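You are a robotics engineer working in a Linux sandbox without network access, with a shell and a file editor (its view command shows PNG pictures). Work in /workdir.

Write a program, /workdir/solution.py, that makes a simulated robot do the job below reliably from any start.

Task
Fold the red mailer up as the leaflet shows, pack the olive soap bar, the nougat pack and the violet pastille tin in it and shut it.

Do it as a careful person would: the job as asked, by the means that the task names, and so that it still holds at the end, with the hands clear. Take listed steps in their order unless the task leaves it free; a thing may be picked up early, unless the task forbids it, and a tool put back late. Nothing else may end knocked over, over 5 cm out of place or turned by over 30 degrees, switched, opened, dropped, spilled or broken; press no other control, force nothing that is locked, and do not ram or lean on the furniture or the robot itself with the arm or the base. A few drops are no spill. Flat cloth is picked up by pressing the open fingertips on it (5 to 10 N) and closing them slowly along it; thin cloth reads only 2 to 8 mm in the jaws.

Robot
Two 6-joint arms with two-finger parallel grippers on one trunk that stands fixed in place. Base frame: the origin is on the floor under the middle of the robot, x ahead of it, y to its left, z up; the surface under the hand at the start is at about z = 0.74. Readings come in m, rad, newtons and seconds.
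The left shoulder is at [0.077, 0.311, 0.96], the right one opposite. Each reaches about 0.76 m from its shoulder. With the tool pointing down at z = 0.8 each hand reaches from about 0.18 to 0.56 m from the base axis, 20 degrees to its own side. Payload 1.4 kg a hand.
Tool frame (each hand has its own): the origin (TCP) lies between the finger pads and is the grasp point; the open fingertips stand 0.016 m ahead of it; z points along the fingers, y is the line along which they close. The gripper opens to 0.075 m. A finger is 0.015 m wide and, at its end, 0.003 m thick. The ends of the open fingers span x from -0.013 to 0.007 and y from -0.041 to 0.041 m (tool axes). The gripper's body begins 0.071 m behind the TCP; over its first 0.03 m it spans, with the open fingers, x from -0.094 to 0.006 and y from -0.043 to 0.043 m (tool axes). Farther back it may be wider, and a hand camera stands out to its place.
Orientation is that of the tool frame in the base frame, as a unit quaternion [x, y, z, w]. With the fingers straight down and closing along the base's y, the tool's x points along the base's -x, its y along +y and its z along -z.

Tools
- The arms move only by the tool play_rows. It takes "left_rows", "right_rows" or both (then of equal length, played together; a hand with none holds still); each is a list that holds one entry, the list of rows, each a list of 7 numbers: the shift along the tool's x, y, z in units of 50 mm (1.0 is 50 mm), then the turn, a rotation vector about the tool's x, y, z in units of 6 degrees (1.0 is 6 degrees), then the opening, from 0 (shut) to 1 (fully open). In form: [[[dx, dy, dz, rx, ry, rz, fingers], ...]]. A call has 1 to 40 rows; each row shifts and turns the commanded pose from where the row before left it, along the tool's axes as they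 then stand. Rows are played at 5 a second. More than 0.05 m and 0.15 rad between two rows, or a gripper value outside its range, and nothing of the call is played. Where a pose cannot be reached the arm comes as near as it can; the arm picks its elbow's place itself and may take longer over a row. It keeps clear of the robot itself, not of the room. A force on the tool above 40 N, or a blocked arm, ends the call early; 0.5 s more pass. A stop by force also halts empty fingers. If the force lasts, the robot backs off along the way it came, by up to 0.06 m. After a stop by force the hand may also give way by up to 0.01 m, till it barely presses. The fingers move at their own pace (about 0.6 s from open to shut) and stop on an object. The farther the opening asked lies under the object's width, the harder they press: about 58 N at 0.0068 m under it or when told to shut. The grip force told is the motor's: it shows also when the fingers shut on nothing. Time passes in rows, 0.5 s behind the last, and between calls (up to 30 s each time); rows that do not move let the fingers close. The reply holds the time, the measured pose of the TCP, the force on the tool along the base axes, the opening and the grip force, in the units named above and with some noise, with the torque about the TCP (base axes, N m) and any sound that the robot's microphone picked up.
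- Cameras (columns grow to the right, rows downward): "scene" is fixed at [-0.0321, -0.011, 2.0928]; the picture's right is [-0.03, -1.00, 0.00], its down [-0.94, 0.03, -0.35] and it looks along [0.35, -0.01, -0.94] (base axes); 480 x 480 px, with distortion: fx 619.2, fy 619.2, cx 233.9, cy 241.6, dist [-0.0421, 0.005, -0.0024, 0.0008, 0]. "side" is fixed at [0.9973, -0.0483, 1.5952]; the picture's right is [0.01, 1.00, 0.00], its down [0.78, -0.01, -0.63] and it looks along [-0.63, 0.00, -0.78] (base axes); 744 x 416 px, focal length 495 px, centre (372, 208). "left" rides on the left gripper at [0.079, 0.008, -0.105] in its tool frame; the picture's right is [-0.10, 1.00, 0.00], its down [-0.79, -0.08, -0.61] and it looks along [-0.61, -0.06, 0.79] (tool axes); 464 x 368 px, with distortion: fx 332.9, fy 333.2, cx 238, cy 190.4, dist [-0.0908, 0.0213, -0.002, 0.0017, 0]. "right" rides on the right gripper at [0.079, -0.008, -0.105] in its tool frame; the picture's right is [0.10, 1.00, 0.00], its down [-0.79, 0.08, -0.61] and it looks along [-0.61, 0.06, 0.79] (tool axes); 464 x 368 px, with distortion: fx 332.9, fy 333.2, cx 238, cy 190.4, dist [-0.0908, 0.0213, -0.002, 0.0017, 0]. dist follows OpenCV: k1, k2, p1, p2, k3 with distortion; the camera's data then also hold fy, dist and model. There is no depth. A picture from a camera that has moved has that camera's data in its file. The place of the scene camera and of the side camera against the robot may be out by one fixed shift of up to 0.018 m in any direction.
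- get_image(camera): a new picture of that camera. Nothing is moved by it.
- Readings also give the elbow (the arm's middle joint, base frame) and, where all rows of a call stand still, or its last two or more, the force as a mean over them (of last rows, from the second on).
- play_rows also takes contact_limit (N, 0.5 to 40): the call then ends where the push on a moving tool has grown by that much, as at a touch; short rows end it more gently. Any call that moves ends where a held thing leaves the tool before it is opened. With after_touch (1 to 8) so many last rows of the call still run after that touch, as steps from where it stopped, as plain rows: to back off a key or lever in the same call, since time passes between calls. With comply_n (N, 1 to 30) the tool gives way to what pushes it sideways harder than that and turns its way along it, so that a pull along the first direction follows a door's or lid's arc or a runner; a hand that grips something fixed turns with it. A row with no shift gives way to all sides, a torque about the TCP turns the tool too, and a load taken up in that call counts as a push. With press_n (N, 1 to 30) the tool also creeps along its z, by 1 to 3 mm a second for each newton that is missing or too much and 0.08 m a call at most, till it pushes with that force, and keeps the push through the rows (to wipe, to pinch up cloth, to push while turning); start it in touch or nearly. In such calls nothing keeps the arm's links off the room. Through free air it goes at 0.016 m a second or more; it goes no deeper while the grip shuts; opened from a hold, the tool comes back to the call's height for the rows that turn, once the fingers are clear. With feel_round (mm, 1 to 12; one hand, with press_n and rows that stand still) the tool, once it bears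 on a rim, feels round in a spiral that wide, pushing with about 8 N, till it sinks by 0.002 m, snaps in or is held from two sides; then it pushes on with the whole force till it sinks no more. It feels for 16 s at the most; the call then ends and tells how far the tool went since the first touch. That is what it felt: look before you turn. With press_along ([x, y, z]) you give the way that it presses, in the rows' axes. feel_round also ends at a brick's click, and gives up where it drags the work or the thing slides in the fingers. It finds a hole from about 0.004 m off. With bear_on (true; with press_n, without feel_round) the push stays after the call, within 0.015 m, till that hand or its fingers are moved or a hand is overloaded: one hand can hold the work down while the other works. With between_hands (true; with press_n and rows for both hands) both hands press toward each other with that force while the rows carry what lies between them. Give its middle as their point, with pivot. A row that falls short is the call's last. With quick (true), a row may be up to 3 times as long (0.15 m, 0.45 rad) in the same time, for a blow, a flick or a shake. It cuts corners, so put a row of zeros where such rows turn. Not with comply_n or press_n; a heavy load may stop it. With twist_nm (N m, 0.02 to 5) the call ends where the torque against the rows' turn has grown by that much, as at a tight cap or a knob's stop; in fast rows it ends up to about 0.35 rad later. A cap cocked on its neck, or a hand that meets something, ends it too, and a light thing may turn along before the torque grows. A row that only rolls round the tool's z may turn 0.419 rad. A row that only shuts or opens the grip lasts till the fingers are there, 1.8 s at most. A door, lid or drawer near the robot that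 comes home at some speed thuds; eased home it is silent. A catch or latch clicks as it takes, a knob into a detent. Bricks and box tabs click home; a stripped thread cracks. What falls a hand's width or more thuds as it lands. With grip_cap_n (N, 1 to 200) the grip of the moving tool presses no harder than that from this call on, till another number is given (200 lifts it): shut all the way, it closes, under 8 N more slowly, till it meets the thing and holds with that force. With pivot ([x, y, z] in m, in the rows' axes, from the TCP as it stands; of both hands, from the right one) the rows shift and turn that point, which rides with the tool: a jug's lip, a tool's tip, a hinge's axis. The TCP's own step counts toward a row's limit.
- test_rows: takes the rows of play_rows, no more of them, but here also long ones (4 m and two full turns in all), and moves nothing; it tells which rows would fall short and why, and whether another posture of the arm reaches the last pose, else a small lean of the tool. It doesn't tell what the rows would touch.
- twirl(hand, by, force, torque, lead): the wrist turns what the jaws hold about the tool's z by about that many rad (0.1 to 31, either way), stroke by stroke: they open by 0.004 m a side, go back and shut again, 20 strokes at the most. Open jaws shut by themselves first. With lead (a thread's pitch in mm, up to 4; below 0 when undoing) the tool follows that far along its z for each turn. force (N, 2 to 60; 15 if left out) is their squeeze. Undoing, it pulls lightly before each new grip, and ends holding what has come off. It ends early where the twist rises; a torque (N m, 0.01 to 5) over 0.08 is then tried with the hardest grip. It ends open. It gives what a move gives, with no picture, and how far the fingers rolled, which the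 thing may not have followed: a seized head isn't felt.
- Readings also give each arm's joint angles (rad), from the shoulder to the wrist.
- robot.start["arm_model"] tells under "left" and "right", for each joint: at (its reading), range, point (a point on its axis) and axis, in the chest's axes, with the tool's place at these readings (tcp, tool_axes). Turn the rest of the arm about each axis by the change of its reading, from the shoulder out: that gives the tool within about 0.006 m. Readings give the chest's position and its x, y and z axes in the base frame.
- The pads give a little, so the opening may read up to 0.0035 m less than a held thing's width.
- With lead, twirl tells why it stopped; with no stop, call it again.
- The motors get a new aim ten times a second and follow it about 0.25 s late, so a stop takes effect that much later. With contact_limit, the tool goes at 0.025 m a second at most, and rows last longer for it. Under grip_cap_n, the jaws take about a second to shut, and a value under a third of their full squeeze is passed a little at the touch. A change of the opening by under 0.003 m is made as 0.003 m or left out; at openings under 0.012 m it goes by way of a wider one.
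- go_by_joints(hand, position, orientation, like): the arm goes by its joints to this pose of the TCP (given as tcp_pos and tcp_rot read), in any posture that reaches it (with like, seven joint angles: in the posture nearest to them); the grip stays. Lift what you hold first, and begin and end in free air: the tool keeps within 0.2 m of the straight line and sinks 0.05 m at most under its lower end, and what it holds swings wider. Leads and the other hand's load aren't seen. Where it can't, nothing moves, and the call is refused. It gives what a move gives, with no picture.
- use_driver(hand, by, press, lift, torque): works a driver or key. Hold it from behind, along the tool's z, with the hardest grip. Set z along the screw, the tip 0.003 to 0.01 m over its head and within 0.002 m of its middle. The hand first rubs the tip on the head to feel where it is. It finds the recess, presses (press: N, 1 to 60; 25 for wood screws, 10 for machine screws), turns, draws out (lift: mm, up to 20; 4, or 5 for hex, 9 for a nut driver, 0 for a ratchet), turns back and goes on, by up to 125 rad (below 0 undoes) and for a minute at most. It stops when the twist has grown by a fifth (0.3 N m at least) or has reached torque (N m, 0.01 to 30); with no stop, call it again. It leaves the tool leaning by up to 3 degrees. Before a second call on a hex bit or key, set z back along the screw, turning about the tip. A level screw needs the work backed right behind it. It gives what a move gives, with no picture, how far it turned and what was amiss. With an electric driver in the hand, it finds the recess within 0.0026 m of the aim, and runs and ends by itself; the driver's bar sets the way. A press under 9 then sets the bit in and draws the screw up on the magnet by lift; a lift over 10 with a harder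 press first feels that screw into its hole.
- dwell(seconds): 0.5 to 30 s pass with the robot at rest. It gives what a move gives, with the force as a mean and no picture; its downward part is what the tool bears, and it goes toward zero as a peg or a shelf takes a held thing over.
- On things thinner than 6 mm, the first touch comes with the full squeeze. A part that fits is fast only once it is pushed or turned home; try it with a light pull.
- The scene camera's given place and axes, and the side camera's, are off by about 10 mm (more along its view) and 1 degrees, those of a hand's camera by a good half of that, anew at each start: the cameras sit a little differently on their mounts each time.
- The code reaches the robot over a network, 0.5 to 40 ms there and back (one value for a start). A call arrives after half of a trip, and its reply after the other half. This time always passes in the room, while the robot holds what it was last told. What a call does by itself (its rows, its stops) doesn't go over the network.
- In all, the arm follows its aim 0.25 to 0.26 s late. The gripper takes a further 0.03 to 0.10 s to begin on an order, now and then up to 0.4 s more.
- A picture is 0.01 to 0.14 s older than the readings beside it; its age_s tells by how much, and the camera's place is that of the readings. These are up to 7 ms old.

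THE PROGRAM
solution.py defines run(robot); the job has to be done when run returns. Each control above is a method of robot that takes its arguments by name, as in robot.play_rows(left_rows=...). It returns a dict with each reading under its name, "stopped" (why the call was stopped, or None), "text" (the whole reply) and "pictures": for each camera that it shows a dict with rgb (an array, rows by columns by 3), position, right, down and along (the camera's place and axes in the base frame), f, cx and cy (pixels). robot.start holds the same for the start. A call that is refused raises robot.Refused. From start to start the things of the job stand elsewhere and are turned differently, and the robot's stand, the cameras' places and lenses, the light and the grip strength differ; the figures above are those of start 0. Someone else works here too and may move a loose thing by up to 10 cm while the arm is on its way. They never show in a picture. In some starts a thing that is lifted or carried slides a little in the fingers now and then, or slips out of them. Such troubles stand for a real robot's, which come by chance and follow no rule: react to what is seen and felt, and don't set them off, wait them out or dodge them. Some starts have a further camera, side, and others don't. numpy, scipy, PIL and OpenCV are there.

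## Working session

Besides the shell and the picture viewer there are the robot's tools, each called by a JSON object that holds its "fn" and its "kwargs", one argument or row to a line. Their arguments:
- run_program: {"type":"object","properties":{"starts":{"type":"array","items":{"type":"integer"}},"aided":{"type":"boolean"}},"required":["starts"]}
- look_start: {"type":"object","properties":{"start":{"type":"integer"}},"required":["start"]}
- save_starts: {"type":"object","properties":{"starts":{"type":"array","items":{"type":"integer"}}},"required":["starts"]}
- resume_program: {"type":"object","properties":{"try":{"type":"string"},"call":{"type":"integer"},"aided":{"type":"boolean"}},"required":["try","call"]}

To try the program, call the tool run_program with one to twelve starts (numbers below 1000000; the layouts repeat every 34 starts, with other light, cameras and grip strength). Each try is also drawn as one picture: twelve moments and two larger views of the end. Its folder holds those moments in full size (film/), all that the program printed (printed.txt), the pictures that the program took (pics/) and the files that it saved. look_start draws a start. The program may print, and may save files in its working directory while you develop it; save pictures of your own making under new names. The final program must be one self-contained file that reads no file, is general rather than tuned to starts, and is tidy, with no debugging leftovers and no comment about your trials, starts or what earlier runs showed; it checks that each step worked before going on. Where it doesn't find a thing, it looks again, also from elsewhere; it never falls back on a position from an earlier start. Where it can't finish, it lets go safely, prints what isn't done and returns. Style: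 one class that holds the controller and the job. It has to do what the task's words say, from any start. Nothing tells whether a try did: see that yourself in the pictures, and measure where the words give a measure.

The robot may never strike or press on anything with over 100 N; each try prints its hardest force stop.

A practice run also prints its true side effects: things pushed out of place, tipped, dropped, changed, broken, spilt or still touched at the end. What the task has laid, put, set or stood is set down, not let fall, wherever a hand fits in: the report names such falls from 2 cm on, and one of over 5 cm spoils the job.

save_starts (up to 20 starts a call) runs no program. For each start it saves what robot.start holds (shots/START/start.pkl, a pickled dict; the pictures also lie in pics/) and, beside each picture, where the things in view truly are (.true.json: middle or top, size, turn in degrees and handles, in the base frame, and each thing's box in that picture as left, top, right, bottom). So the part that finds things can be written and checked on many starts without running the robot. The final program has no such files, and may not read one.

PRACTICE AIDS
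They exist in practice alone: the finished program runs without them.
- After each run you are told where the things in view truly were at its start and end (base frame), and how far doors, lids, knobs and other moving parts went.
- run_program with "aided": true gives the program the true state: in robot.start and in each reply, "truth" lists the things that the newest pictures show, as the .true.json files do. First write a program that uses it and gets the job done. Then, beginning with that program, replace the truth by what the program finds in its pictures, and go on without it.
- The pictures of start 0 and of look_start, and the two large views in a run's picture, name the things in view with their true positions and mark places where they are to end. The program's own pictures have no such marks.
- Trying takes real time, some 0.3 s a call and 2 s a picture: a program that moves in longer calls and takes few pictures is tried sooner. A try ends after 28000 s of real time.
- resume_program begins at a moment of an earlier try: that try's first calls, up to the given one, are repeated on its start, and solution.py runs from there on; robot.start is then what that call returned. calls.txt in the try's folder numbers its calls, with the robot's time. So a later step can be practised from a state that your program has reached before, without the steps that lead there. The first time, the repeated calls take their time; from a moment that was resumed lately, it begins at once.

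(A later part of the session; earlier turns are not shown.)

```bash
cd /workdir; cat src/50_steps.py src/60_job.py
```

```text
    # ------------------------------------------------------------------ the walls

    def lift_front(self):
        """Tilts the floor up against the pinned back wall, which starts the back crease, and pinches the front wall."""
        edge, tilt = (-0.1172, 0.03), self.fold['back']
        self.pin('right', 'back', 0.097, 0.0, self.aim(90, 22, 40))
        if tilt < 15:
            first = self.get_under('left', 'floor', edge, 90)
        else:
            self.fold['floor'] = tilt
            self.track('floor')
            first = (max(self.fold['floor'] - 8, 10), 0.018, 0, 0.45, 0, 38, 45)
            pose = self.stroke('floor', edge, 90, first)[0]
            self.travel('left', pose[:3], 0.04 * pose[1][:, 2])
        keys = [(22, 0.006, 2, 0.45, 0, 38, 42), (45, 0.018, 0, 0.45, 0, 38, 45), (92, 0.02, 0, 0.45, 0, 38, 28)]
        self.play({'left': self.stroke('floor', edge, 90, first, *(key for key in keys if key[0] > first[0]), lift=1.5),
                   'right': self.line('right', [(None, None, None, -16 * UP)])})
        self.catch_up('left', self.crease('floor', 92)[0][:, 2])
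        self.wait(7)
        self.play({'left': self.stroke('floor', edge, 90, keys[-1], (64, 0.02, 0, 0.3, 0, 38, 26))})
        self.grip('left', 0.0)
        if self.width('left') < 0.001:
            raise Hindered('the front edge slid off the finger')
        self.fold.update(floor=64, back=64)
        self.shift('right', 0.02 * UP - 0.07 * self.goal['right'][1][:, 2])
        self.park('right')
        self.fold['back'] = 53
        self.play({'left': self.carry('left', 'front', (*self.box, 5, 59, 0), (*self.box, 0, 70, 3), (*self.box, 0, 90, 2))})

    def raise_front(self):
        """Takes the mailer by its front wall, and bends that well over, since card springs back."""
        if self.fold['front'] < 25:
            self.lift_front()
        else:
            self.pinch('left', -1, -0.03, 38)
        box = self.stations['overbend']
        self.play({'left': self.carry('left', 'front', (*box, 0, 90, 1), (*box, 0, 100, 3), (*box, 0, 147, 4))})
        self.wait(12)
        self.play({'left': self.carry('left', 'front', (*box, 0, 86, 1), (*box[:2], -75, 0, 86, 1))})
        self.fold['back'] = 42
        self.let_go('left')
        self.park('left')
        self.track('front', 'back')

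    def raise_back(self):
        """Pins the left side panel, and pushes the lid from behind till the back wall is bent well over."""
        self.slide(self.stations['back'])
        self.pin('left', 'left inner', 0.0, 0.196, self.aim(0, 15), 0.55)
        start = min(self.fold['back'] - 7, 80)
        keys = [(start, 0.208, -0.16, 10, 0, 62), (start, 0.208, -0.085, 10, 0, 62), (90, 0.208, -0.06, 10, 0, 58),
                (120, 0.18, -0.05, 10, 0, 48), (151, 0.135, -0.04, 10, 0, 35)]
        self.travel('right', self.shove('back', keys[0])[0])
        self.settle('right', 0.003)
        self.play({'right': self.shove('back', *keys)})
        self.catch_up('right', self.crease('back', 151)[0][:, 2])
        self.wait(22)
        self.play({'right': self.shove('back', keys[4], keys[3], (86, 0.208, -0.07, 10, 0, 54),
                                       (80, 0.208, -0.19, 10, 0, 54))})
        self.fold['back'] = 85
        self.park('right')
        self.shift('left', 0.08 * UP)
        self.park('left')
        self.track('back')

    def fold_in(self, side, part):
        """Pushes an ear or a wing round from outside and well into the box, and keeps it there a while."""
        s, panel = SIDE[side], f'{side} {part}'
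        a, keys = TUCKS[part]
        keys = [(angle, a, s * b, s * yaw, 0, -62 * s) for angle, b, yaw in keys]
        path, across, home = self.shove(panel, *keys), *(self.crease(panel, angle)[0][:, 2] for angle in (10, keys[-1][0]))
        path = [(path[0][0] - gap * across, *path[0][1:]) for gap in (0.022, 0.017, 0.012, 0.008, 0.004)] + path
        self.travel(side, path[0], 0.04 * path[0][1][:, 2])
        self.settle(side, 0.003)
        self.play({side: path + [(*path[-1], (2 if part == 'wing' else 1) * home)]})
        self.catch_up(side, home, 5)
        self.wait(12)
        if part == 'wing':
            self.play({side: self.shove(panel, keys[-1], (80, *keys[-1][1:]))})
        self.fold[panel] = 85
        self.shift(side, -0.09 * self.goal[side][1][:, 2])

    def fold_ears(self, side):
        self.hold(OTHER[side], self.stations[f'{side} ears'], -0.02, 25, 8)
        for part in ('back ear', 'front ear'):
            if self.fold[f'{side} {part}'] < 65:
                self.fold_in(side, part)
        self.let_go(OTHER[side])
        self.park(OTHER[side])
        self.inspect([side], (0, 0.1, 0.03), (-90, -70, -50, -30), 0, f'{side} back ear', f'{side} front ear')

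    def lift_side(self, side):
        """Gets under a flat side panel and lifts it upright once, so that it stays raised."""
        panel, top, edge = f'{side} outer', f'{side} top', (0.008, SIDE[side] * 0.2238)
        if self.fold[top] + self.fold[f'{side} inner'] < 15:
            under = self.get_under(side, panel, edge, 0)
            upright = (92, 0.018, 0, 0.45, 0, 33, 15)
            self.play({side: self.stroke(panel, edge, 0, under, (25, 0.006, 2, 0.45, 0, 35, 40),
                                         (50, 0.016, 0, 0.45, 0, 34, 38), upright, lift=1.5)})
            self.wait(4)
            self.play({side: self.stroke(panel, edge, 0, upright, (50, 0.016, 0, 0.45, 0, 33, 40),
                                         (50, -0.02, 0, 0.45, 0, 33, 40))})
            self.fold[panel] = 49
            self.track(panel)
            if self.fold[panel] > 25:
                return
            self.fold.update({panel: 0, top: 2 * self.fold[panel]})
            self.track(top)
            if self.fold[top] < 15:
                raise Hindered(f'the {side} side panel slid off the finger')
        self.pull_side(side)

    def pull_side(self, side):
        """Where only the inner half of a side panel has come up: pinches that and pulls the outer half up by it."""
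        s, outer, top, inner = SIDE[side], f'{side} outer', f'{side} top', f'{side} inner'

        def pose(angle, bend, out, opening):
            frame, origin = self.frames(fold={**self.fold, outer: angle, top: bend - self.fold[inner]})[inner]
            return origin + frame @ [0.008, s * (0.208 + out), 0], self.aim(0, 28, s * (angle + bend - 90)), opening

        angle, bend = self.fold[outer], self.fold[top] + self.fold[inner]
        self.travel(side, pose(angle, max(bend, 30), 0.03, 0.45), -0.02 * UP)
        self.settle(side, 0.002)
        self.move(side, pose(angle, max(bend, 30), 0, 0.45), (None, None, 0.0), (None,))
        if not 0.001 < self.width(side) < 0.008:
            raise Hindered(f'the {side} side panel is not in the jaws')
        self.play({side: [pose(*key, 0, 0.0) for key in self.between([(angle, max(bend, 30)), (35, 25), (86, 15)], [4, 4])]})
        self.wait(4)
        self.play({side: [pose(*key) for key in self.between(
            [(86, 15, 0, 0), (48, 20, 0, 0), (48, 20, 0, 0.45), (48, 20, 0.04, 0.45)], [4, 4, 0.01, 0.15])]})
        self.fold.update({outer: 48, top: 20 - self.fold[inner]})
        self.track(outer, top)
        if self.fold[outer] < 25:
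            raise Hindered(f'the {side} side panel does not stay up')

    def nudge_back(self, side):
        """Sets the back wall quite upright, so that its ear doesn't stand in the way of the side wall's top."""
        s = SIDE[side]
        keys = [(angle, 0.185, 0.11 * s, -10 * s, 0, -62 * s) for angle in (min(self.fold['back'], 80) - 9, 98, 74)]
        path = self.shove('back', *keys[:2])
        self.travel(side, path[0], 0.04 * path[0][1][:, 2])
        self.play({side: path})
        self.wait(3)
        self.play({side: self.shove('back', *keys[1:])})
        self.fold['back'] = 85
        self.shift(side, -0.06 * path[0][1][:, 2])

    def clasp(self, side, lean, depth, gap=None):
        """The pose of shut jaws round a rolled side wall, leaning into the box, with the tips so far below its top."""
        s, tilt = SIDE[side], np.radians(lean)
        axes = self.aim(0, 33, s * lean)
        gap = gap or 0.0097 * np.cos(tilt) + depth * np.sin(tilt)
        return self.at(0.01, s * (0.0948 + depth * np.sin(tilt)), 0.0645 - depth) - gap / 2 * s * axes[:, 1], axes, 0.0, FREE

    def stand_side(self, side):
        """Poses in which a hand stands a raised side panel upright and rolls its inner half over the ears."""
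        s, panel, start = SIDE[side], f'{side} outer', self.fold[f'{side} outer'] - 14
        keys = [(0, 0.034, 0, 20, 2), (30, 0.034, 0.5, 20, 3.5), (60, 0.034, 0.76, 18, 3), (90, 0.036, 0.7, 10, 3),
                (120, 0.042, 0.68, -4, 3), (150, 0.05, 0.58, -14, 2)]
        if self.fold[f'{side} top'] + self.fold[f'{side} inner'] < 45:
            return self.shove(panel, (start, 0, 0.2 * s, 0, 33, -52 * s), (60, 0, 0.197 * s, 0, 33, -42 * s),
                              (90, 0, 0.197 * s, 0, 33, -20 * s)) + self.roll_over(side, *keys)
        path = []
        for angle, roll in self.between([(np.clip(start, 25, 70), 42), (75, 34), (94, 20)], [4, 4]):
            frame, origin = self.crease(panel, angle)
            axes = self.aim(0, 33, -s * roll)
            path.append((origin + frame @ [0, s * 0.136, -CARD / 2] - s * 0.95 * JAW / 2 * axes[:, 1], axes, 0.95, FREE))
        return path + self.roll_over(side, (105, 0.044, 0.8, 8, 1), *keys[-2:])

    def roll_side(self, side):
        """Rolls a side panel up and over the ears, and works its tabs into the floor's slots."""
        panels, holder = [f'{side} {part}' for part in ('outer', 'top', 'inner')], OTHER[side]
        first = not self.latched[holder]
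        front = 83 if first else 90
        self.hold(holder, self.stations[f'{side} wall'], front=front)
        if self.fold[panels[0]] < 20:
            self.lift_side(side)
        if first:
            self.fold['front'] = front
            self.play({holder: self.carry(holder, 'front', (*self.box, 0, 90, 13))})
            self.nudge_back(side)
        path = self.stand_side(side)
        self.travel(side, path[0], 0.04 * path[0][1][:, 2])
        self.play({side: path})
        self.fold.update(dict.fromkeys(panels, 90))
        self.move(side, (*self.clasp(side, 14, 0.034, 0.04)[:2], 0.58), step=0.008)
        self.seat_tabs(side)
        self.let_go(holder)
        self.park(holder)
        self.track(*panels, hand=side)
        if self.fold[panels[0]] > 80 and self.fold[panels[1]] + self.fold[panels[2]] > 160:
            self.press_top(side)
        self.seating = None
        self.park(side)
        self.track(*panels)

    def seat_tabs(self, side):
        """Squeezes the rolled wall, so that its tabs come over their slots, and rocks the jaws till they click in."""
        self.seating = side
        self.play({side: [self.clasp(side, 14, 0.036, 0.03)] * 3}, grip_cap_n=45)
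        self.move(side, self.clasp(side, 14, 0.038))
        for press in (7, 7, 9, 11, 13):
            self.grip(side, (self.width(side) + 0.005) / JAW)
            self.move(side, (*self.clasp(side, 2, 0.036)[:2], 0.013 / JAW, FREE), step=0.003)
            self.grip(side, 0.0)
            self.move(side, (*self.clasp(side, 14, 0.036)[:3], -press * UP), step=0.003)
            if self.latched[side]:
                break
        self.grip(side, (self.width(side) + 0.005) / JAW)
        self.move(side, (None, None, 0.6, FREE), (None,), grip_cap_n=200)
        self.let_go(side, 0.8)
        if not self.latched[side]:
            self.move(side, (self.goal[side][0] + 0.06 * UP, None, 1.0))

    def press_top(self, side):
        """Presses the top of a rolled wall home."""
        b = SIDE[side] * 0.0875
        self.move(side, (self.at(0, b, 0.076), self.aim(0, 33), 0.0))
        self.settle(side)
        self.move(side, (self.at(0, b, 0.069),), (None, None, None, -16 * UP), (None,), step=0.005)
        self.shift(side, 0.05 * UP)

    # ------------------------------------------------------------------ the lid

    def fold_wing(self, side):
        self.hold(OTHER[side], self.stations[f'{side} wing'])
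        self.fold_in(side, 'wing')
        self.let_go(OTHER[side])
        self.park(OTHER[side])
        self.inspect([side], (0.04, 0.09, 0.11), (0, -15, -30, 15), 45, f'{side} wing', 'lid')

    def on_flap(self, hand, *keys):
        """Poses in which the pad of the upper finger bears on the tuck flap from outside.

        Each key gives: the flap's angle, how far the lid gives way, the tool's angle from upright, the tips'
        distance from the crease, the gap of the jaws, and the pushes down and toward the back."""
        s, back, path = SIDE[hand], turn('z', self.box[2])[:, 0], []
        for flap, lid, lean, reach, gap, down, push in self.between(keys, [5, 5, 5, 0.008, 0.008, 2, 2]):
            frame, origin = self.frames(fold={**self.fold, 'flap': flap, 'lid': self.fold['lid'] + lid})['flap']
            axes = self.aim(-90 * s, 36, s * lean)
            clear = (0.058 - reach) * np.sin(np.radians(max(lean - flap - lid, 0)))
            path.append((origin + frame @ [0.2216 + reach, 0.015 * s, -0.002] + s * (clear - gap / 2) * axes[:, 1],
                         axes, gap / JAW, push * back - down * UP))
        return path

    def fold_flap(self, hand):
        """Pinches the tuck flap and breaks its crease, then presses its end down till it is bent well over."""
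        self.slide(self.stations['lid'])
        start = self.fold['flap']
        if start < 30:
            path = []
            for flap, back, down in self.between([(start, 0, 0), (start, 0, 7), (start + 20, 2.5, 7), (50, 1.5, 6),
                                                  (78, 0.5, 4), (42, 0, 0)], [5, 1, 3.5]):
                frame, origin = self.crease('flap', flap)
                path.append((origin + frame @ [0.2336, 0.015 * SIDE[hand], 0],
                             frame @ turn('y', 90) @ self.lean(-90 * SIDE[hand], 36), 0.0,
                             back * turn('z', self.box[2])[:, 0] - down * UP))
            self.come_to(hand, (path[0][0] - 0.06 * path[0][1][:, 2], path[0][1], 0.6), FREE, 0.008)
            self.move(hand, path[0][:2])
            self.settle(hand, 0.002)
            self.grip(hand, 0.0)
            if self.width(hand) < 0.001:
                raise Hindered('the tuck flap is not in the jaws')
            self.play({hand: path[:-8]})
            self.wait(3)
            self.play({hand: path[-8:] + self.on_flap(hand, *[(36, 0, 42, 0.012, 0.014, 0, 0)] * 3,
                                                      (36, 0, 42, 0.052, 0.014, 0, 0))})
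            start = 42
        else:
            pose = self.on_flap(hand, (start - 8, 0, min(start, 70), 0.052, 0.025, 0, 0))[0]
            self.travel(hand, pose, 0.03 * pose[1][:, 2])
            self.settle(hand, 0.002)
        keys = [(start - 6, 0, min(start, 70), 0.052, 0.014, 0, 0), (start - 2, 1, min(start + 20, 76), 0.052, 0.02, 1.5, 0.5),
                (max(start, 66), 3, 76, 0.053, 0.02, 4, 0.5), (90, 5, 72, 0.052, 0.02, 4, 0.5),
                (110, 3, 68, 0.048, 0.02, 3.5, 1), (132, 1, 66, 0.046, 0.02, 3, 1.5)]
        self.play({hand: self.on_flap(hand, *keys)})
        self.wait(8)
        self.play({hand: self.on_flap(hand, keys[-1], (100, 1, 66, 0.046, 0.02, 0, 0), (64, 0, 66, 0.048, 0.02, 0, 0),
                                      (64, 0, 66, 0.085, 0.02, 0, 0))})
        self.fold['flap'] = 78
        self.park(hand)
        self.track('flap', 'lid')

    def astride(self, hand, *keys):
        """Poses in which the jaws stand astride the corner between lid and tuck flap.

        Each key gives: the angles of lid and flap, the front finger's distance from the flap's crease, and the pushes
        toward the lid's crease and round it."""
        s, path = SIDE[hand], []
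        for lid, flap, reach, down, push in self.between(keys, [4, 5, 0.005, 2, 2]):
            lean = np.interp(lid, [10, 20, 40, 56, 70], [2, 5, 15, 27, 35])
            frames = self.frames(fold={**self.fold, 'lid': lid, 'flap': flap})
            axes, (frame, origin) = self.aim(-90 * s, 36, s * lean), frames['lid']
            front = frames['flap'][1] + frames['flap'][0] @ [0.2216 + reach, 0.012 * s, -0.002]
            gap = ((front - origin) @ frame[:, 2] + 0.002) / -(s * axes[:, 1] @ frame[:, 2])
            gap = min(gap + 0.0006 * max(115 - flap, 0), 0.056)
            path.append((front + gap / 2 * s * axes[:, 1], axes, gap / JAW, frame @ [-down, 0, push]))
        return path

    def lower_lid(self, hand):
        """Keeps the tuck flap bent between the jaws while they lower the lid, till the flap is inside the front wall."""
        lid = self.fold['lid']
        keys = [(lid + 2, self.fold['flap'], 0.046, 0, 0), (lid + 5, max(95, self.fold['flap']), 0.046, 2.5, 0),
                (lid + 3, 112, 0.042, 2.5, 0), (lid + 2, 124, 0.036, 2.5, 0), (lid + 6, 124, 0.036, 3, 2.5)]
        keys += [key for key in [(20, 123, 0.036, 2.5, 3.5), (40, 122, 0.035, 2, 3.5), (56, 121, 0.034, 2, 3.5),
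                                 (70, 120, 0.032, 1.5, 3.5)] if key[0] > lid + 6]
        tip, axes, opening, _ = self.astride(hand, keys[0])[0]
        self.come_to(hand, (tip - 0.012 * axes[:, 2], axes, opening), -0.01 * UP, 0.002)
        self.play({hand: self.line(hand, [(tip,)], 0.008) + self.astride(hand, *keys)})
        self.catch_up(hand, self.crease('lid', 70)[0][:, 2], 7)

    def on_lid(self, hand, *keys):
        """Poses in which the rear finger bears on the lid.

        Each key gives: the lid's angle, the gap of the jaws, the tool's angle from upright and the push."""
        s, path = SIDE[hand], []
        for lid, gap, lean, push in self.between(keys, [4, 0.008, 5, 2]):
            axes, (frame, origin) = self.aim(-90 * s, 36, s * lean), self.crease('lid', lid)
            path.append((origin + frame @ [0.1896, 0.012 * s, -CARD / 2] - gap / 2 * s * axes[:, 1], axes, gap / JAW,
                         push * frame[:, 2]))
        return path

    def shut_lid(self, hand):
        """Lowers the lid, presses it home, and looks from both sides whether it stays shut with flap and wings inside."""
        self.slide(self.stations['lid'])
        if self.fold['lid'] < 62:
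            self.lower_lid(hand)
            push = np.linalg.norm(self.goal[hand][3])
            keys = [(70, 0.037, 35, push), (74, 0.045, 14, push), (78, 0.065, 5, push), (90, 0.07, 0, 9)]
        else:
            keys = [(self.fold['lid'] - 12, 0.07, 0, 0), (self.fold['lid'], 0.07, 0, 0), (91, 0.07, 0, 13)]
            self.come_to(hand, self.on_lid(hand, keys[0])[0][:3], -0.02 * UP, 0.003)
        self.play({hand: self.on_lid(hand, *keys)})
        self.wait(10)
        self.fold.update(lid=90, flap=90)
        self.shift(hand, 0.06 * UP)
        self.wait(5)
        self.inspect([hand, OTHER[hand]], (-0.02, 0.05, 0.05), (-75, -60, -90, -45), 60, 'lid', 'flap', 'left wing', 'right wing')

    # ------------------------------------------------------------------ the job

    def place_blank(self):
        """Drags the flat blank as far along the way to its station as one grip lasts."""
        way = np.array(self.way_of_blank())
        lasts, grip = self.nook_grip(way)
        if lasts < 3:
            raise Hindered('the blank is out of reach')
        self.drag(way[:lasts], grip)
        self.park(*SIDE)
        self.track()

    def blank_is_placed(self):
        miss = self.stations['blank'] - self.box
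        return np.linalg.norm(miss[:2]) < 0.018 and abs(wrap(miss[2])) < 8

    def next_step(self):
        """The first step that is not done, as far as is seen: what it is, the stations it needs, and how it is done."""
        fold = self.fold
        if not self.stations:
            return 'finding the blank', (), self.calibrate
        if fold['front'] < 60:
            stations = ('blank', 'overbend', 'back')
            if not self.blank_is_placed():
                return 'turning the blank', stations, self.place_blank
            return 'raising the front wall', stations, self.raise_front
        if fold['back'] < 62:
            return 'raising the back wall', ('back',), self.raise_back
        for side in SIDE:
            if fold[f'{side} outer'] < 25 and min(fold[f'{side} front ear'], fold[f'{side} back ear']) < 60:
                return f'folding the {side} ears', (f'{side} ears',), lambda: self.fold_ears(side)
        for side in ('right', 'left'):
            if not self.latched[side]:
                return f'locking the {side} wall', (f'{side} wall',), lambda: self.roll_side(side)
        for name in GOODS:
            if name not in self.packed:
                return f'packing the {name}', (), lambda: self.pack(name)
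        if fold['lid'] < 35:
            for side in SIDE:
                if fold[f'{side} wing'] < 65:
                    return f'folding the {side} wing', (), lambda: self.fold_wing(side)
            if fold['flap'] < 58:
                return 'folding the tuck flap', (), lambda: self.fold_flap('left')
        if fold['back'] + fold['lid'] < 174:
            return 'shutting the lid', (), lambda: self.shut_lid('left')
        return None

    def make_room(self, stations):
        """The step that gets one of the goods out of the way of the work at these stations, if any is in it."""
        order = list(STATIONS)
        later = order[order.index(stations[0]):order.index('packing')]
        for name in GOODS:
            if name not in self.goods:
                return f'finding the {name}', lambda: self.find(name)
        for name, pose in self.goods.items():
            if self.clear_of_work(self.outline(name, pose), stations).min() < 0.002:
                return f'moving the {name} aside', lambda: self.move_aside(name, stations, later)
        return None

    def withdraw(self):
        """Lets go of everything, low down if it is one of the goods, and takes both hands out of the way."""
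        self.goal = {hand: (*self.pose(hand), self.goal[hand][2], FREE) for hand in SIDE}
        self.trim = dict.fromkeys(SIDE, np.zeros(6))
        load, self.load, self.seating = self.load, None, None
        for hand in SIDE:
            tip, axes, _, _ = self.goal[hand]
            opening = min(self.width(hand) / JAW + 0.25, 1.0) if load or self.width(hand) < 0.02 else 1.0
            ways = [[(None, None, opening), (None,), (None,)], [(tip - 0.05 * axes[:, 2],), (tip - 0.05 * axes[:, 2] + 0.06 * UP,)]]
            if load and load[0] == hand and self.width(hand) > 0.02:
                tip = np.r_[tip[:2], TABLE + 0.012]
                ways = [[(tip,)], ways[0], [(tip + 0.1 * UP,)]]
            for way in ways if self.surroundings()(tip) < 0.07 else []:
                with contextlib.suppress(Hindered, self.robot.Refused):
                    self.move(hand, *way, grip_cap_n=200 if way is ways[-1] else 10)
        for hand in SIDE:
            with contextlib.suppress(Hindered, self.robot.Refused):
                self.park(hand)

    def recover(self):
        """After a mishap: gets clear, and looks at everything anew."""
        self.withdraw()
        if self.stations:
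            self.fold['floor'] = 0.0
            self.goods = {}
            self.track(*[panel for panel in PANELS if panel != 'floor' or self.fold['left front ear'] < 45])

    def do(self):
        """Takes step after step, each till it is seen to be done, and gives up on one that fails time and again."""
        attempts = collections.Counter()
        while step := self.next_step():
            what, stations, action = step
            what, action = stations and self.make_room(stations) or (what, action)
            attempts[what] += 1
            if attempts[what] > 8:
                self.withdraw()
                print(f'Not done: {what}, and all that comes after it.')
                return
            try:
                action()
            except (Hindered, self.robot.Refused) as trouble:
                print(f'While {what}: {trouble}')
                self.recover()
        self.park(*SIDE)
        print('The mailer is folded, packed and shut.')


def run(robot):
    MailerJob(robot).do()
```

```bash
cd /workdir; cat src/45_goods.py src/22_track.py; cat dev/v1.py
```

```text
    # ------------------------------------------------------------------ handling the goods

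    def room_at(self, hand, tip, axes, space, opening=0.9):
        """How easily (rad) a hand takes a pose, its fingers clear of all that isn't low."""
        fingers = self.finger_points(opening)[::7] @ axes.T + tip
        clear = space(fingers[fingers[:, 2] > TABLE + 0.022]).min() > 0.007 and fingers[:, 2].min() > TABLE
        return self.ease(hand, tip, axes, space) if clear else -1.0

    def gaze(self, hand, point, distances, yaws, slope=0):
        """Has a hand's camera look at a point, slope degrees off straight down or near that; None if it can't."""
        space, choices = self.surroundings(), []
        for distance, yaw, pitch in itertools.product(distances, yaws, slope + np.arange(-25, 21, 10)):
            axes = self.lean(yaw, pitch)
            ray = axes @ [-0.42, 0, 0.91]
            tip = point - distance * ray - axes @ self.mount[hand][0]
            room = min(self.room_at(hand, tip, axes, space), 10 * (space(tip) - 0.02), 0.2)
            wish = np.cos(np.radians(pitch + 25 - slope)) - distance / 2 - abs(yaw - yaws[0]) / 3000
            choices.append((room + wish - 9 * (room < 0.05), tip, axes))
        score, tip, axes = max(choices, key=lambda choice: choice[0])
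        if score < 0:
            return None
        self.travel(hand, (tip, axes, 1.0))
        return self.look(hand)

    def find(self, name):
        """Finds one of the goods with the fixed cameras, else with the hands' cameras from place after place."""
        self.goods.pop(name, None)
        views, pose = [self.look(camera) for camera in self.fixed], None
        for some in [views] + [[view] for view in views]:
            pose = self.spot(name, some) if pose is None else pose
        for (hand, s), (x, y) in itertools.product(SIDE.items(), [(0.2, 0.1), (0.38, 0.1), (0.25, 0.3)]):
            if pose is None:
                point = np.array([self.near + x, (self.left if s > 0 else self.right) - s * y, TABLE])
                self.park(OTHER[hand])
                view = self.gaze(hand, point, [0.33], s * np.array([-90, -60, -30, 0, 30]))
                pose = view and self.spot(name, [view])
        if pose is None:
            self.decoys[name].clear()
            raise Hindered(f'the {name} is nowhere to be seen')
        self.goods[name] = pose

    def grasp_pose(self, place, yaw, pitch):
        """The pose of the jaws round a thing that lies on the table."""
        axes = self.lean(yaw, pitch)
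        return np.array([*place[:2], TABLE + 0.004 + 0.01 * np.sin(np.radians(pitch))]) + 0.003 * axes[:, 0] * [1, 1, 0], axes

    def best_grasp(self, name, pose, pitches, hands, space):
        """The hand, yaw and pitch by which one of the goods at a pose is taken most easily; None if it can't be."""
        width, length, _ = GOODS[name]
        others = np.vstack([self.outline(other, at) for other, at in self.goods.items() if other != name] + [FREE])
        yaws = [(yaw, 0) for yaw in range(-180, 180, 15)] if width == length else [
            (pose[2] + way + skew, abs(skew)) for way in (0, 180) for skew in (0, -12, 12)]
        best = (0.04, None)
        for hand, pitch, (yaw, skew) in itertools.product(hands, pitches, yaws):
            tip, axes = self.grasp_pose(pose, yaw, pitch)
            fingers = tip + np.outer([-1, 1], axes[:, 1]) * (width / 2 + 0.015)
            room = min(self.room_at(hand, tip, axes, space), 0.35,
                       20 * (np.linalg.norm(fingers[:, None] - others, axis=-1).min() - 0.008))
            if room > best[0]:
                room = min(room, self.room_at(hand, tip - 0.06 * axes[:, 2], axes, space))
                score = room * (1 - skew / 20) - 0.0002 * abs(wrap(yaw + 20 * SIDE[hand])) - 0.001 * abs(pitch - pitches[0])
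                best = max(best, (score, (hand, yaw, pitch)), key=lambda choice: choice[0])
        return best[1]

    def elbow_room(self, name, points):
        """How far points keep from the ends of the bare strip and, with room for a finger, from mailer and other goods."""
        things = [self.outline(other, at) for other, at in self.goods.items() if other != name]
        things = [np.linspace(outline, outline.mean(axis=0), 3).reshape(-1, 3) for outline in things]
        gaps = [KDTree(np.vstack(part)[:, :2]).query(points[..., :2])[0] - more
                for part, more in ((things + [FREE], 0.02), (self.card_points(), 0.006))]
        return np.vstack([gaps, self.room_on_table(points)]).min(axis=0)

    def free_place(self, name, grasps, space, now, later):
        """One of the grasps, and a pose in which it can lay one of the goods out of the way of the steps that come now.

        Better still if the pose is out of the way of the later steps too, and if it can be packed from there."""
        places = np.array(list(itertools.product(np.arange(self.near, 0.7, 0.01), np.arange(self.right, self.left, 0.01))))
        places = places[self.elbow_room(name, places) > GOODS[name][0] / 2 + 0.006]
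        poses = np.array([(*place, heading) for place in places for heading in range(-80, 81, 20)])
        outlines = np.array([self.outline(name, (0, 0, heading))[::3] for heading in range(-80, 81, 20)])
        outlines = (outlines + np.c_[places, np.zeros(len(places))][:, None, None]).reshape(-1, 8, 3)
        gap = self.elbow_room(name, outlines).min(axis=1) - 0.004
        if now:
            gap = np.minimum(gap, self.clear_of_work(outlines, now).min(axis=1) - 0.008)
        poses, outlines, gap = poses[gap > 0], outlines[gap > 0], gap[gap > 0]
        cost = -6 * np.minimum(gap, 0.025)
        if later and len(poses):
            cost += 0.3 * (self.clear_of_work(outlines, later).min(axis=1) < 0.012)
        best = (np.inf, None)
        for hand, yaw, pitch in grasps:
            costs = (cost + np.linalg.norm(poses[:, :2] - [0.45, 0.25 * SIDE[hand]], axis=1)
                     + np.linalg.norm(poses[:, :2] - self.goods[name][:2], axis=1) / 2
                     + 0.0005 * np.abs(poses[:, 2] + 20 * SIDE[hand]))
            for index in np.argsort(costs)[:1500]:
                pose = poses[index]
                if costs[index] < best[0] and self.room_at(hand, *self.grasp_pose(pose, pose[2], pitch), space) > 0.15:
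                    handy = self.room_at(hand, *self.grasp_pose(pose, pose[2], PACKING[name].pitch), space) > 0.15
                    best = min(best, (costs[index] + 0.15 * (not handy), ((hand, yaw, pitch), pose)), key=lambda choice: choice[0])
        if best[1] is None:
            raise Hindered(f'there is no free place for the {name}')
        return best[1]

    def pull_nearer(self, name):
        """Draws one of the goods that can't be taken where it lies toward the robot, by one end, so that it trails."""
        pose, space = self.goods[name], self.surroundings(name)
        hand = 'left' if pose[1] > self.box[1] else 'right'
        outward = np.degrees(np.arctan2(pose[1] - 0.3 * SIDE[hand], pose[0] - 0.06))
        choices = []
        for off, way, roll in itertools.product(range(-60, 61, 15), (-1, 1), (30, 42, 54)):
            pull, lengthwise = -0.1 * turn('z', outward + off)[:, 0], turn('z', pose[2])[:, 0]
            tip = [*pose[:2], TABLE + THICK] + lengthwise * np.sign(lengthwise @ pull) * (GOODS[name][1] / 2 - 0.016)
            axes = self.lean(outward + 90 * way, 0, -roll * way)
            gap = self.elbow_room(name, np.linspace(tip + pull / 3, tip + pull, 4)).min()
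            room = min(self.room_at(hand, at, axes, space, 0.0) for at in (tip, tip + 0.03 * UP, tip + pull))
            choices.append((min(room, 0.3) + 8 * min(gap, 0.03) - abs(off) / 1000 - roll / 2000 - (room < 0), tip, axes, pull))
        score, tip, axes, pull = max(choices, key=lambda choice: choice[0])
        if score < 0:
            raise Hindered(f'the {name} is out of reach')
        self.travel(hand, (tip + 0.015 * UP, axes, 0.0), -0.015 * UP)
        self.settle(hand, 0.003)
        self.move(hand, (tip,), (None, None, None, -3.5 * UP), (tip + pull, None, None, 15 * pull - 3.5 * UP), step=0.008)
        self.shift(hand, 0.04 * UP)
        self.park(hand)
        self.find(name)

    def pick(self, name, hand, yaw, pitch):
        """Takes one of the goods after a last look from close by; gives the middle of its underside in tool axes."""
        width, length, _ = GOODS[name]
        was = self.goods[name]
        tip, axes = self.grasp_pose(was, yaw, pitch)
        self.travel(hand, (tip + axes @ [0.012, 0, -0.06], axes, 1.0))
        pose = self.spot(name, [self.look(hand)], was)
        turned = 0 if pose is None or width == length else wrap(pose[2] - was[2], 180)
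        self.decoys[name] = self.decoys[name] + [was] if pose is None else []
        if pose is None or np.linalg.norm(pose[:2] - was[:2]) > 0.025 or abs(turned) > 20:
            raise Hindered(f'the {name} is no longer where it was')
        self.goods[name] = pose
        tip, axes = self.grasp_pose(pose, yaw + turned, pitch)
        self.move(hand, (tip - 0.03 * axes[:, 2], axes, min(1.0, (width + 0.026) / JAW)))
        self.settle(hand)
        self.move(hand, (tip,), (None, None, None, -3 * UP), (None,), (None, None, None, -UP), step=0.01)
        self.grip(hand, 0.0, grip_cap_n=PACKING[name].grip)
        if abs(self.width(hand) - width) > 0.007:
            raise Hindered(f'the {name} is not in the jaws')
        tip, axes = self.pose(hand)
        underside = (self.outline(name, self.goods.pop(name), 0.0) - tip) @ axes
        self.load = (hand, underside)
        self.shift(hand, (0.085 if pose[1] < self.right + 0.09 else 0.04) * UP)
        return underside.mean(axis=0) * [1, 0, 1]

    def set_down(self, name, hand, tip, axes, down, slide=FREE):
        """Carries one of the goods to a pose, coming in along down, sets it down there, slides it on and lets go."""
        width = GOODS[name][0]
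        self.travel(hand, (tip - down, axes, 0.0), -0.01 * UP)
        self.settle(hand, 0.002)
        if self.width(hand) < width - 0.008:
            raise Hindered(f'the {name} has slipped out')
        self.move(hand, (tip - 0.009 * down / -down[2],), step=0.012)
        self.load = None
        with contextlib.suppress(Hindered):
            self.settle(hand, 0.002)
        self.move(hand, (tip + 0.003 * UP,), (tip + slide,), (tip + slide - 0.002 * UP,), step=0.004)
        self.move(hand, (tip + slide, None, (width + 0.007) / JAW), (None,))
        self.move(hand, (tip + 0.015 * UP,), (tip - 1.2 * down,), step=0.012, grip_cap_n=200)

    def move_aside(self, name, now=(), later=()):
        """Lays one of the goods where it is out of the way of these steps and easy to take."""
        self.find(name)
        space = self.surroundings(name)
        grasps = [self.best_grasp(name, self.goods[name], [pitch], SIDE, space) for pitch in (15, 30, 42, 0)]
        if not any(grasps):
            return self.pull_nearer(name)
        (hand, yaw, pitch), pose = self.free_place(name, filter(None, grasps), space, now, later)
        held, axes = self.pick(name, hand, yaw, pitch), self.lean(pose[2], pitch)
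        self.set_down(name, hand, [*pose[:2], TABLE] - axes @ held, axes, -(0.085 if pose[1] < self.right + 0.09 else 0.04) * UP)
        self.goods[name] = pose
        self.park(hand)
        self.find(name)

    def look_inside(self, name, hand):
        """Looks for one of the goods in the box; gives its place (a, b) there and its heading, or None."""
        view = self.gaze(hand, self.at(0, PACKING[name].b / 2, 0.02), [0.25, 0.3, 0.36],
                         self.box[2] - SIDE[hand] * np.array([0, 30, 60, 90]))
        self.park(hand)
        views = [self.look(camera) for camera in self.fixed]
        self.fit_mailer(views, ())
        pose = self.spot(name, views + [view] * bool(view), self.box, inside=True)
        if pose is not None:
            pose = turn('z', -self.box[2]) @ (pose - self.box)
            return pose if (np.abs(pose[:2]) < [0.045, 0.075]).all() else None

    def put_in(self, name, hand, yaw, pitch):
        """Takes one of the goods and sets it down in its place in the box."""
        a, b, slide, heading, _, tilt, _ = PACKING[name]
        self.carried.add(name)
        held = self.pick(name, hand, yaw, pitch)
        self.track()
        level = turn('z', self.box[2])
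        tilted = level @ (turn('y', -tilt) if heading else turn('x', tilt * np.sign(b)))
        axes = tilted @ self.lean(-SIDE[hand] * heading, pitch)
        underside = self.at(a, b, CARD + GOODS[name][0] / 2 * np.sin(np.radians(tilt)))
        beside = self.at(-0.04, 0.2 * SIDE[hand], 0.1)
        if self.room_at(hand, beside, axes, self.surroundings()) > 0.04:
            self.travel(hand, (beside, axes, 0.0))
        self.set_down(name, hand, underside - axes @ held, axes, -0.085 * (UP + tilted[:, 2] * [0.6, 0.6, 0]),
                      slide * level[:, 0])

    def push_home(self, name, pose):
        """Slides one of the goods that lies amiss in the box toward its place, under the fingertips."""
        a, b, slide = PACKING[name][:3]
        hand = 'left' if pose[1] > 0 else 'right'
        spot = np.clip(pose[:2], [-0.03, -0.055], [0.015, 0.055])
        to = np.clip(spot + 1.2 * ([a + slide, b] - pose[:2]), [-0.03, -0.055], [0.02, 0.055])
        tip, end = self.at(*spot, CARD + THICK), self.at(*to, CARD + THICK)
        self.travel(hand, (tip + 0.02 * UP, self.aim(0, 20), 0.0), -0.05 * UP)
        self.settle(hand, 0.003)
        self.move(hand, (tip,), (None, None, None, -3.5 * UP), (end, None, None, 25 * (end - tip) - 3.5 * UP), step=0.006)
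        self.shift(hand, 0.09 * UP)
        return self.look_inside(name, hand)

    def pack(self, name):
        """Packs one of the goods, and sees that it lies clear of where the tuck flap and the wings will come."""
        self.slide(self.stations['packing'])
        pose = self.look_inside(name, 'left') if name in self.carried else None
        if pose is None:
            self.find(name)
            grasp = self.best_grasp(name, self.goods[name], [PACKING[name].pitch], SIDE, self.surroundings(name))
            if grasp is None:
                return self.move_aside(name)
            self.put_in(name, *grasp)
            pose = self.look_inside(name, grasp[0])
        for pushes in range(3):
            if pose is None:
                raise Hindered(f'the {name} is not in the box')
            a, b, _ = self.outline(name, pose).T
            astray = np.linalg.norm(pose[:2] - PACKING[name][:2]) > 0.025 and not pushes
            if pushes == 2 or not astray and a.min() > -0.044 and np.abs(b[a < 0.015]).max(initial=0) < 0.081:
                break
            pose = self.push_home(name, pose)
        self.packed[name] = pose

    # ------------------------------------------------------------------ following the mailer

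    def locked_creases(self):
        """The creases that the walls whose tabs have clicked home keep square."""
        parts = ('outer', 'top', 'inner', 'front ear', 'back ear')
        return {f'{side} {part}': 90.0 for side in SIDE if self.latched[side] for part in parts}

    def overlap(self, views, box, fold):
        """The area (m^2, all views together) that is red inside the model's silhouette, less the area that isn't."""
        frames = self.frames(box, fold)
        return sum(float(cv2.sumElems(view['evidence'] * self.silhouette(view, frames))[0]) for view in views)

    def scan_creases(self, views, panels, expected):
        """Tries each of these creases at all angles; where the views can't tell, it stays as expected.

        The silhouette tells, and so does a panel's pale cut edge. Where the floor is tilted, the back wall lies flat."""
        def merit(fold, panel):
            axes, origin = self.frames(fold=fold)[panel]
            rim = self.rim[panel][0] @ axes.T + origin
            cut = sum(self.sample(view['cut'], self.project(view, rim)).sum() for view in views)
            return self.overlap(views, self.box, fold) + 3e-5 * cut - 1.2e-4 * min(abs(fold[panel] - expected[panel]) / 30, 1)

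        for panel in panels:
            angles = np.r_[expected[panel], self.fold[panel], np.arange(-10 * (panel != 'floor'), self.most(panel) + 1, 5.0)]
            folds = [{**self.fold, panel: angle, **({'back': angle} if panel == 'floor' and angle else {})} for angle in angles]
            self.fold = max(folds, key=lambda fold: merit(fold, panel))

    @staticmethod
    def most(panel):
        """The largest angle that a crease is looked for at."""
        return 90 if panel in ('floor', 'front', 'back') or 'outer' in panel else 95 if panel == 'lid' else 135

    def scan_table(self, views, turned=48):
        """Looks for the mailer, folded as it is thought to be, round where it is thought to be and turned by so much."""
        view, half = views[0], 70
        centre = self.project(view, self.at(0, 0, 0.03))
        per_metre = np.array([self.project(view, self.at(0, 0, 0.03) + step) - centre for step in np.eye(3)[:2] / 100]) * 100
        padded = cv2.copyMakeBorder(view['evidence'], half, half, half, half, cv2.BORDER_CONSTANT, value=0)
        boxes = [self.box]
        for heading in self.box[2] + np.arange(-turned, turned + 1, 6):
            shape = self.silhouette(view, self.frames([*self.box[:2], heading])).astype('f')
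            pixel = cv2.minMaxLoc(cv2.matchTemplate(padded, shape, cv2.TM_CCORR))[3]
            boxes.append(np.r_[self.box[:2] + np.linalg.solve(per_metre.T, np.array(pixel) - half), heading])
        self.box = max(boxes, key=lambda box: self.overlap(views, box, self.fold) + 3e-4 * (box is boxes[0]))

    def fit_edges(self, views, doubtful):
        """Fits the mailer's pose and all its creases to the edges of the red, each as freely as it is in doubt."""
        panels = [panel for panel in PANELS if panel != 'floor' and panel not in self.locked_creases()]
        most = [self.most(panel) for panel in panels]
        start = np.r_[self.box, [self.fold[panel] for panel in panels]]
        slack = np.r_[0.006, 0.006, 3, [8 if panel in doubtful else 3 if abs(self.fold[panel]) > 15 else 1 for panel in panels]]

        def frames(state):
            return self.frames(state[:3], {**self.fold, **dict(zip(panels, np.minimum(state[3:], most)))})

        def errors(state):
            placed = frames(state)
            return np.concatenate([self.robust(self.misfit(view, placed, found) / noise) / 2
                                   for view, found, noise in matches] + [(state - start) / slack])

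        state = start
        for reach in (7, 4, 2.5):
            matches = [(view, self.edges(view, frames(state), reach * view['zoom']), reach * view['zoom'] / 4)
                       for view in views]
            state = least_squares(errors, state, x_scale=slack, max_nfev=8).x
        self.box = np.r_[state[:2], wrap(state[2])]
        self.fold.update(zip(panels, np.minimum(state[3:], most)))

    def weigh(self, view):
        """Adds to a view what each pixel says for the mailer being there, and where thin pale lines cross the red."""
        pixel = np.linalg.norm(self.at(0, 0, 0.03) - view['place']) / view['f']
        zoom = max(1, 0.0015 / pixel)
        thin, wide = (np.ones((2 * int(1.5 * zoom) + more,) * 2, 'u1') for more in (1, 3))
        closed = cv2.morphologyEx((view['red'] | view['hidden']).astype('u1'), cv2.MORPH_CLOSE, wide)
        outside = ~binary_fill_holes(closed)
        well_in, well_out = (cv2.erode(part.astype('u1'), thin) for part in (~outside, outside))
        evidence = view['red'] * well_in - (0.5 + 0.5 * view['ground']) * well_out
        cut = (cv2.morphologyEx(view['red_green'], cv2.MORPH_BLACKHAT, wide) > 0.2) & ~outside & ~view['hidden']
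        view.update(zoom=zoom, evidence=(evidence * pixel ** 2).astype('f'), ground=~(view['red'] | view['hidden']),
                    cut=cv2.blur(cv2.dilate(cut.astype('f'), thin), wide.shape))

    def fit_mailer(self, views, doubtful):
        """Fits the model to the views from where it is thought to be, then from wider searches till it agrees with them."""
        for view in views:
            self.weigh(view)
        locked = self.locked_creases()
        box, expected, fits = self.box, {**self.fold, **locked}, []
        doubtful = [panel for panel in doubtful if panel not in locked]
        for turned in (0, 48, 180):
            self.box, self.fold = box, dict(expected)
            if turned:
                self.scan_table(views, turned)
            self.scan_creases(views, doubtful, expected)
            self.scan_table(views)
            self.scan_creases(views, doubtful, expected)
            self.fit_edges(views, doubtful)
            fits.append((self.overlap(views, self.box, self.fold) - 2e-6 * turned, self.box, self.fold))
            _, self.box, self.fold = max(fits, key=lambda fit: fit[0])
            agreement = self.agreement(views)
            if agreement > 0.93 and (turned or not doubtful):
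                return
        if agreement < 0.7:
            self.box, self.fold = box, expected
            raise Hindered('the mailer does not look as it should')

    def agreement(self, views):
        """One where the views show red all over the model's silhouette, zero where they do so on half of it."""
        covered = np.concatenate([view['evidence'][self.silhouette(view, self.frames()) > 0] for view in views])
        return covered.sum() / (np.abs(covered).sum() + 1e-4)

    def track(self, *doubtful, hand=None):
        """Looks where the mailer is and how it is folded; the creases named may be far from what was expected."""
        self.fit_mailer([self.look(name) for name in self.fixed + [hand] * bool(hand)], doubtful)

    def inspect(self, hands, place, yaws, slope, *doubtful):
        """As track, with a close look by each of these hands, which then stand clear.

        The place (a, b, z) to look at and the yaws to look along are given for the left hand."""
        views = []
        for hand in hands:
            s = SIDE[hand]
            views.append(self.gaze(hand, self.at(*np.multiply(place, [1, s, 1])), [0.26, 0.3],
                                   self.box[2] + s * np.array(yaws), slope))
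            self.park(hand)
        self.fit_mailer([self.look(name) for name in self.fixed] + list(filter(None, views)), doubtful)
def tru(J,tag):
    n=J.robot.n
    for c in J.fixed: J.look(c)
    m=J.T['red mailer']; J.log(tag,'M',np.round(J.local(np.array(m['centre']))*1e3)[:2],'%.0f'%wrap(m['yaw']+90-J.box[2]),'t%g'%m['tilt'],*['%s=%.0f'%(SHORT[k],J.T[k]['now']) for k in ('back','lid','flap','left wing','right wing') if J.age.get(k,0)>n])
def wing(J,side):
    J.hold(OTHER[side], J.stations[f'{side} wing'])
    s, panel = SIDE[side], f'{side} wing'
    a, keys = TUCKS['wing']
    keys = [(angle, a, s * b, s * yaw, 0, -62 * s) for angle, b, yaw in keys]
    path, across, home = J.shove(panel, *keys), *(J.crease(panel, angle)[0][:, 2] for angle in (10, keys[-1][0]))
    pre = [(path[0][0] - gap * across, *path[0][1:]) for gap in (0.022, 0.017, 0.012, 0.008, 0.004)]
    J.travel(side, pre[0], 0.04 * path[0][1][:, 2]); J.settle(side, 0.003); J.play({side:pre})
    for i in range(0,len(path),6):
        J.follow(side,path[i:i+6],7); J.st('>',side); tru(J,'k%d %s'%(i,np.round(turn('z',-J.box[2])@J.goal[side][3],1)))
    for f in range(3):
        J.follow(side,path[-1:],7); J.st('>',side); tru(J,'home %s'%np.round(turn('z',-J.box[2])@J.goal[side][3],1))
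    J.wait(12); tru(J,'held')
    J.play({side: J.shove(panel, keys[-1], (80, *keys[-1][1:]))}); J.shift(side, -0.09 * J.goal[side][1][:, 2]); tru(J,'off')
    J.wait(20); tru(J,'later')
    J.let_go(OTHER[side]); J.park(*SIDE); J.fold[panel]=88; J.track()
def lid(J):
    hand='left'; lid=J.fold['lid']
    keys = [(lid + 2, J.fold['flap'], 0.046, 0, 0), (lid + 5, max(95, J.fold['flap']), 0.046, 2.5, 0),
            (lid + 3, 112, 0.042, 2.5, 0), (lid + 2, 124, 0.036, 2.5, 0), (lid + 6, 124, 0.036, 3, 2.5),(20, 123, 0.036, 2.5, 3.5), (40, 122, 0.035, 2, 3.5), (52, 121, 0.034, 2, 3.5)]
    tip, axes, opening, _ = J.astride(hand, keys[0])[0]
    J.come_to(hand, (tip - 0.012 * axes[:, 2], axes, opening), -0.01 * UP, 0.002)
    J.play({hand: J.line(hand, [(tip,)], 0.008) + J.astride(hand, *keys)}); J.st('>',hand); tru(J,'52')
    goal=J.goal[hand]; z0=J.pose(hand)[0][2]
    for f in range(6,25,3):
        J.move(hand,(J.astride(hand,(45,121,.034,0,0))[0][0],None,None,-f*UP)); J.st('>',hand); tru(J,'f%d'%f)
        if J.pose(hand)[0][2]<z0-.02: break
def experiment(J):
    if J.fold['flap']>50: lid(J)
    else: wing(J,'left'); wing(J,'right')
```

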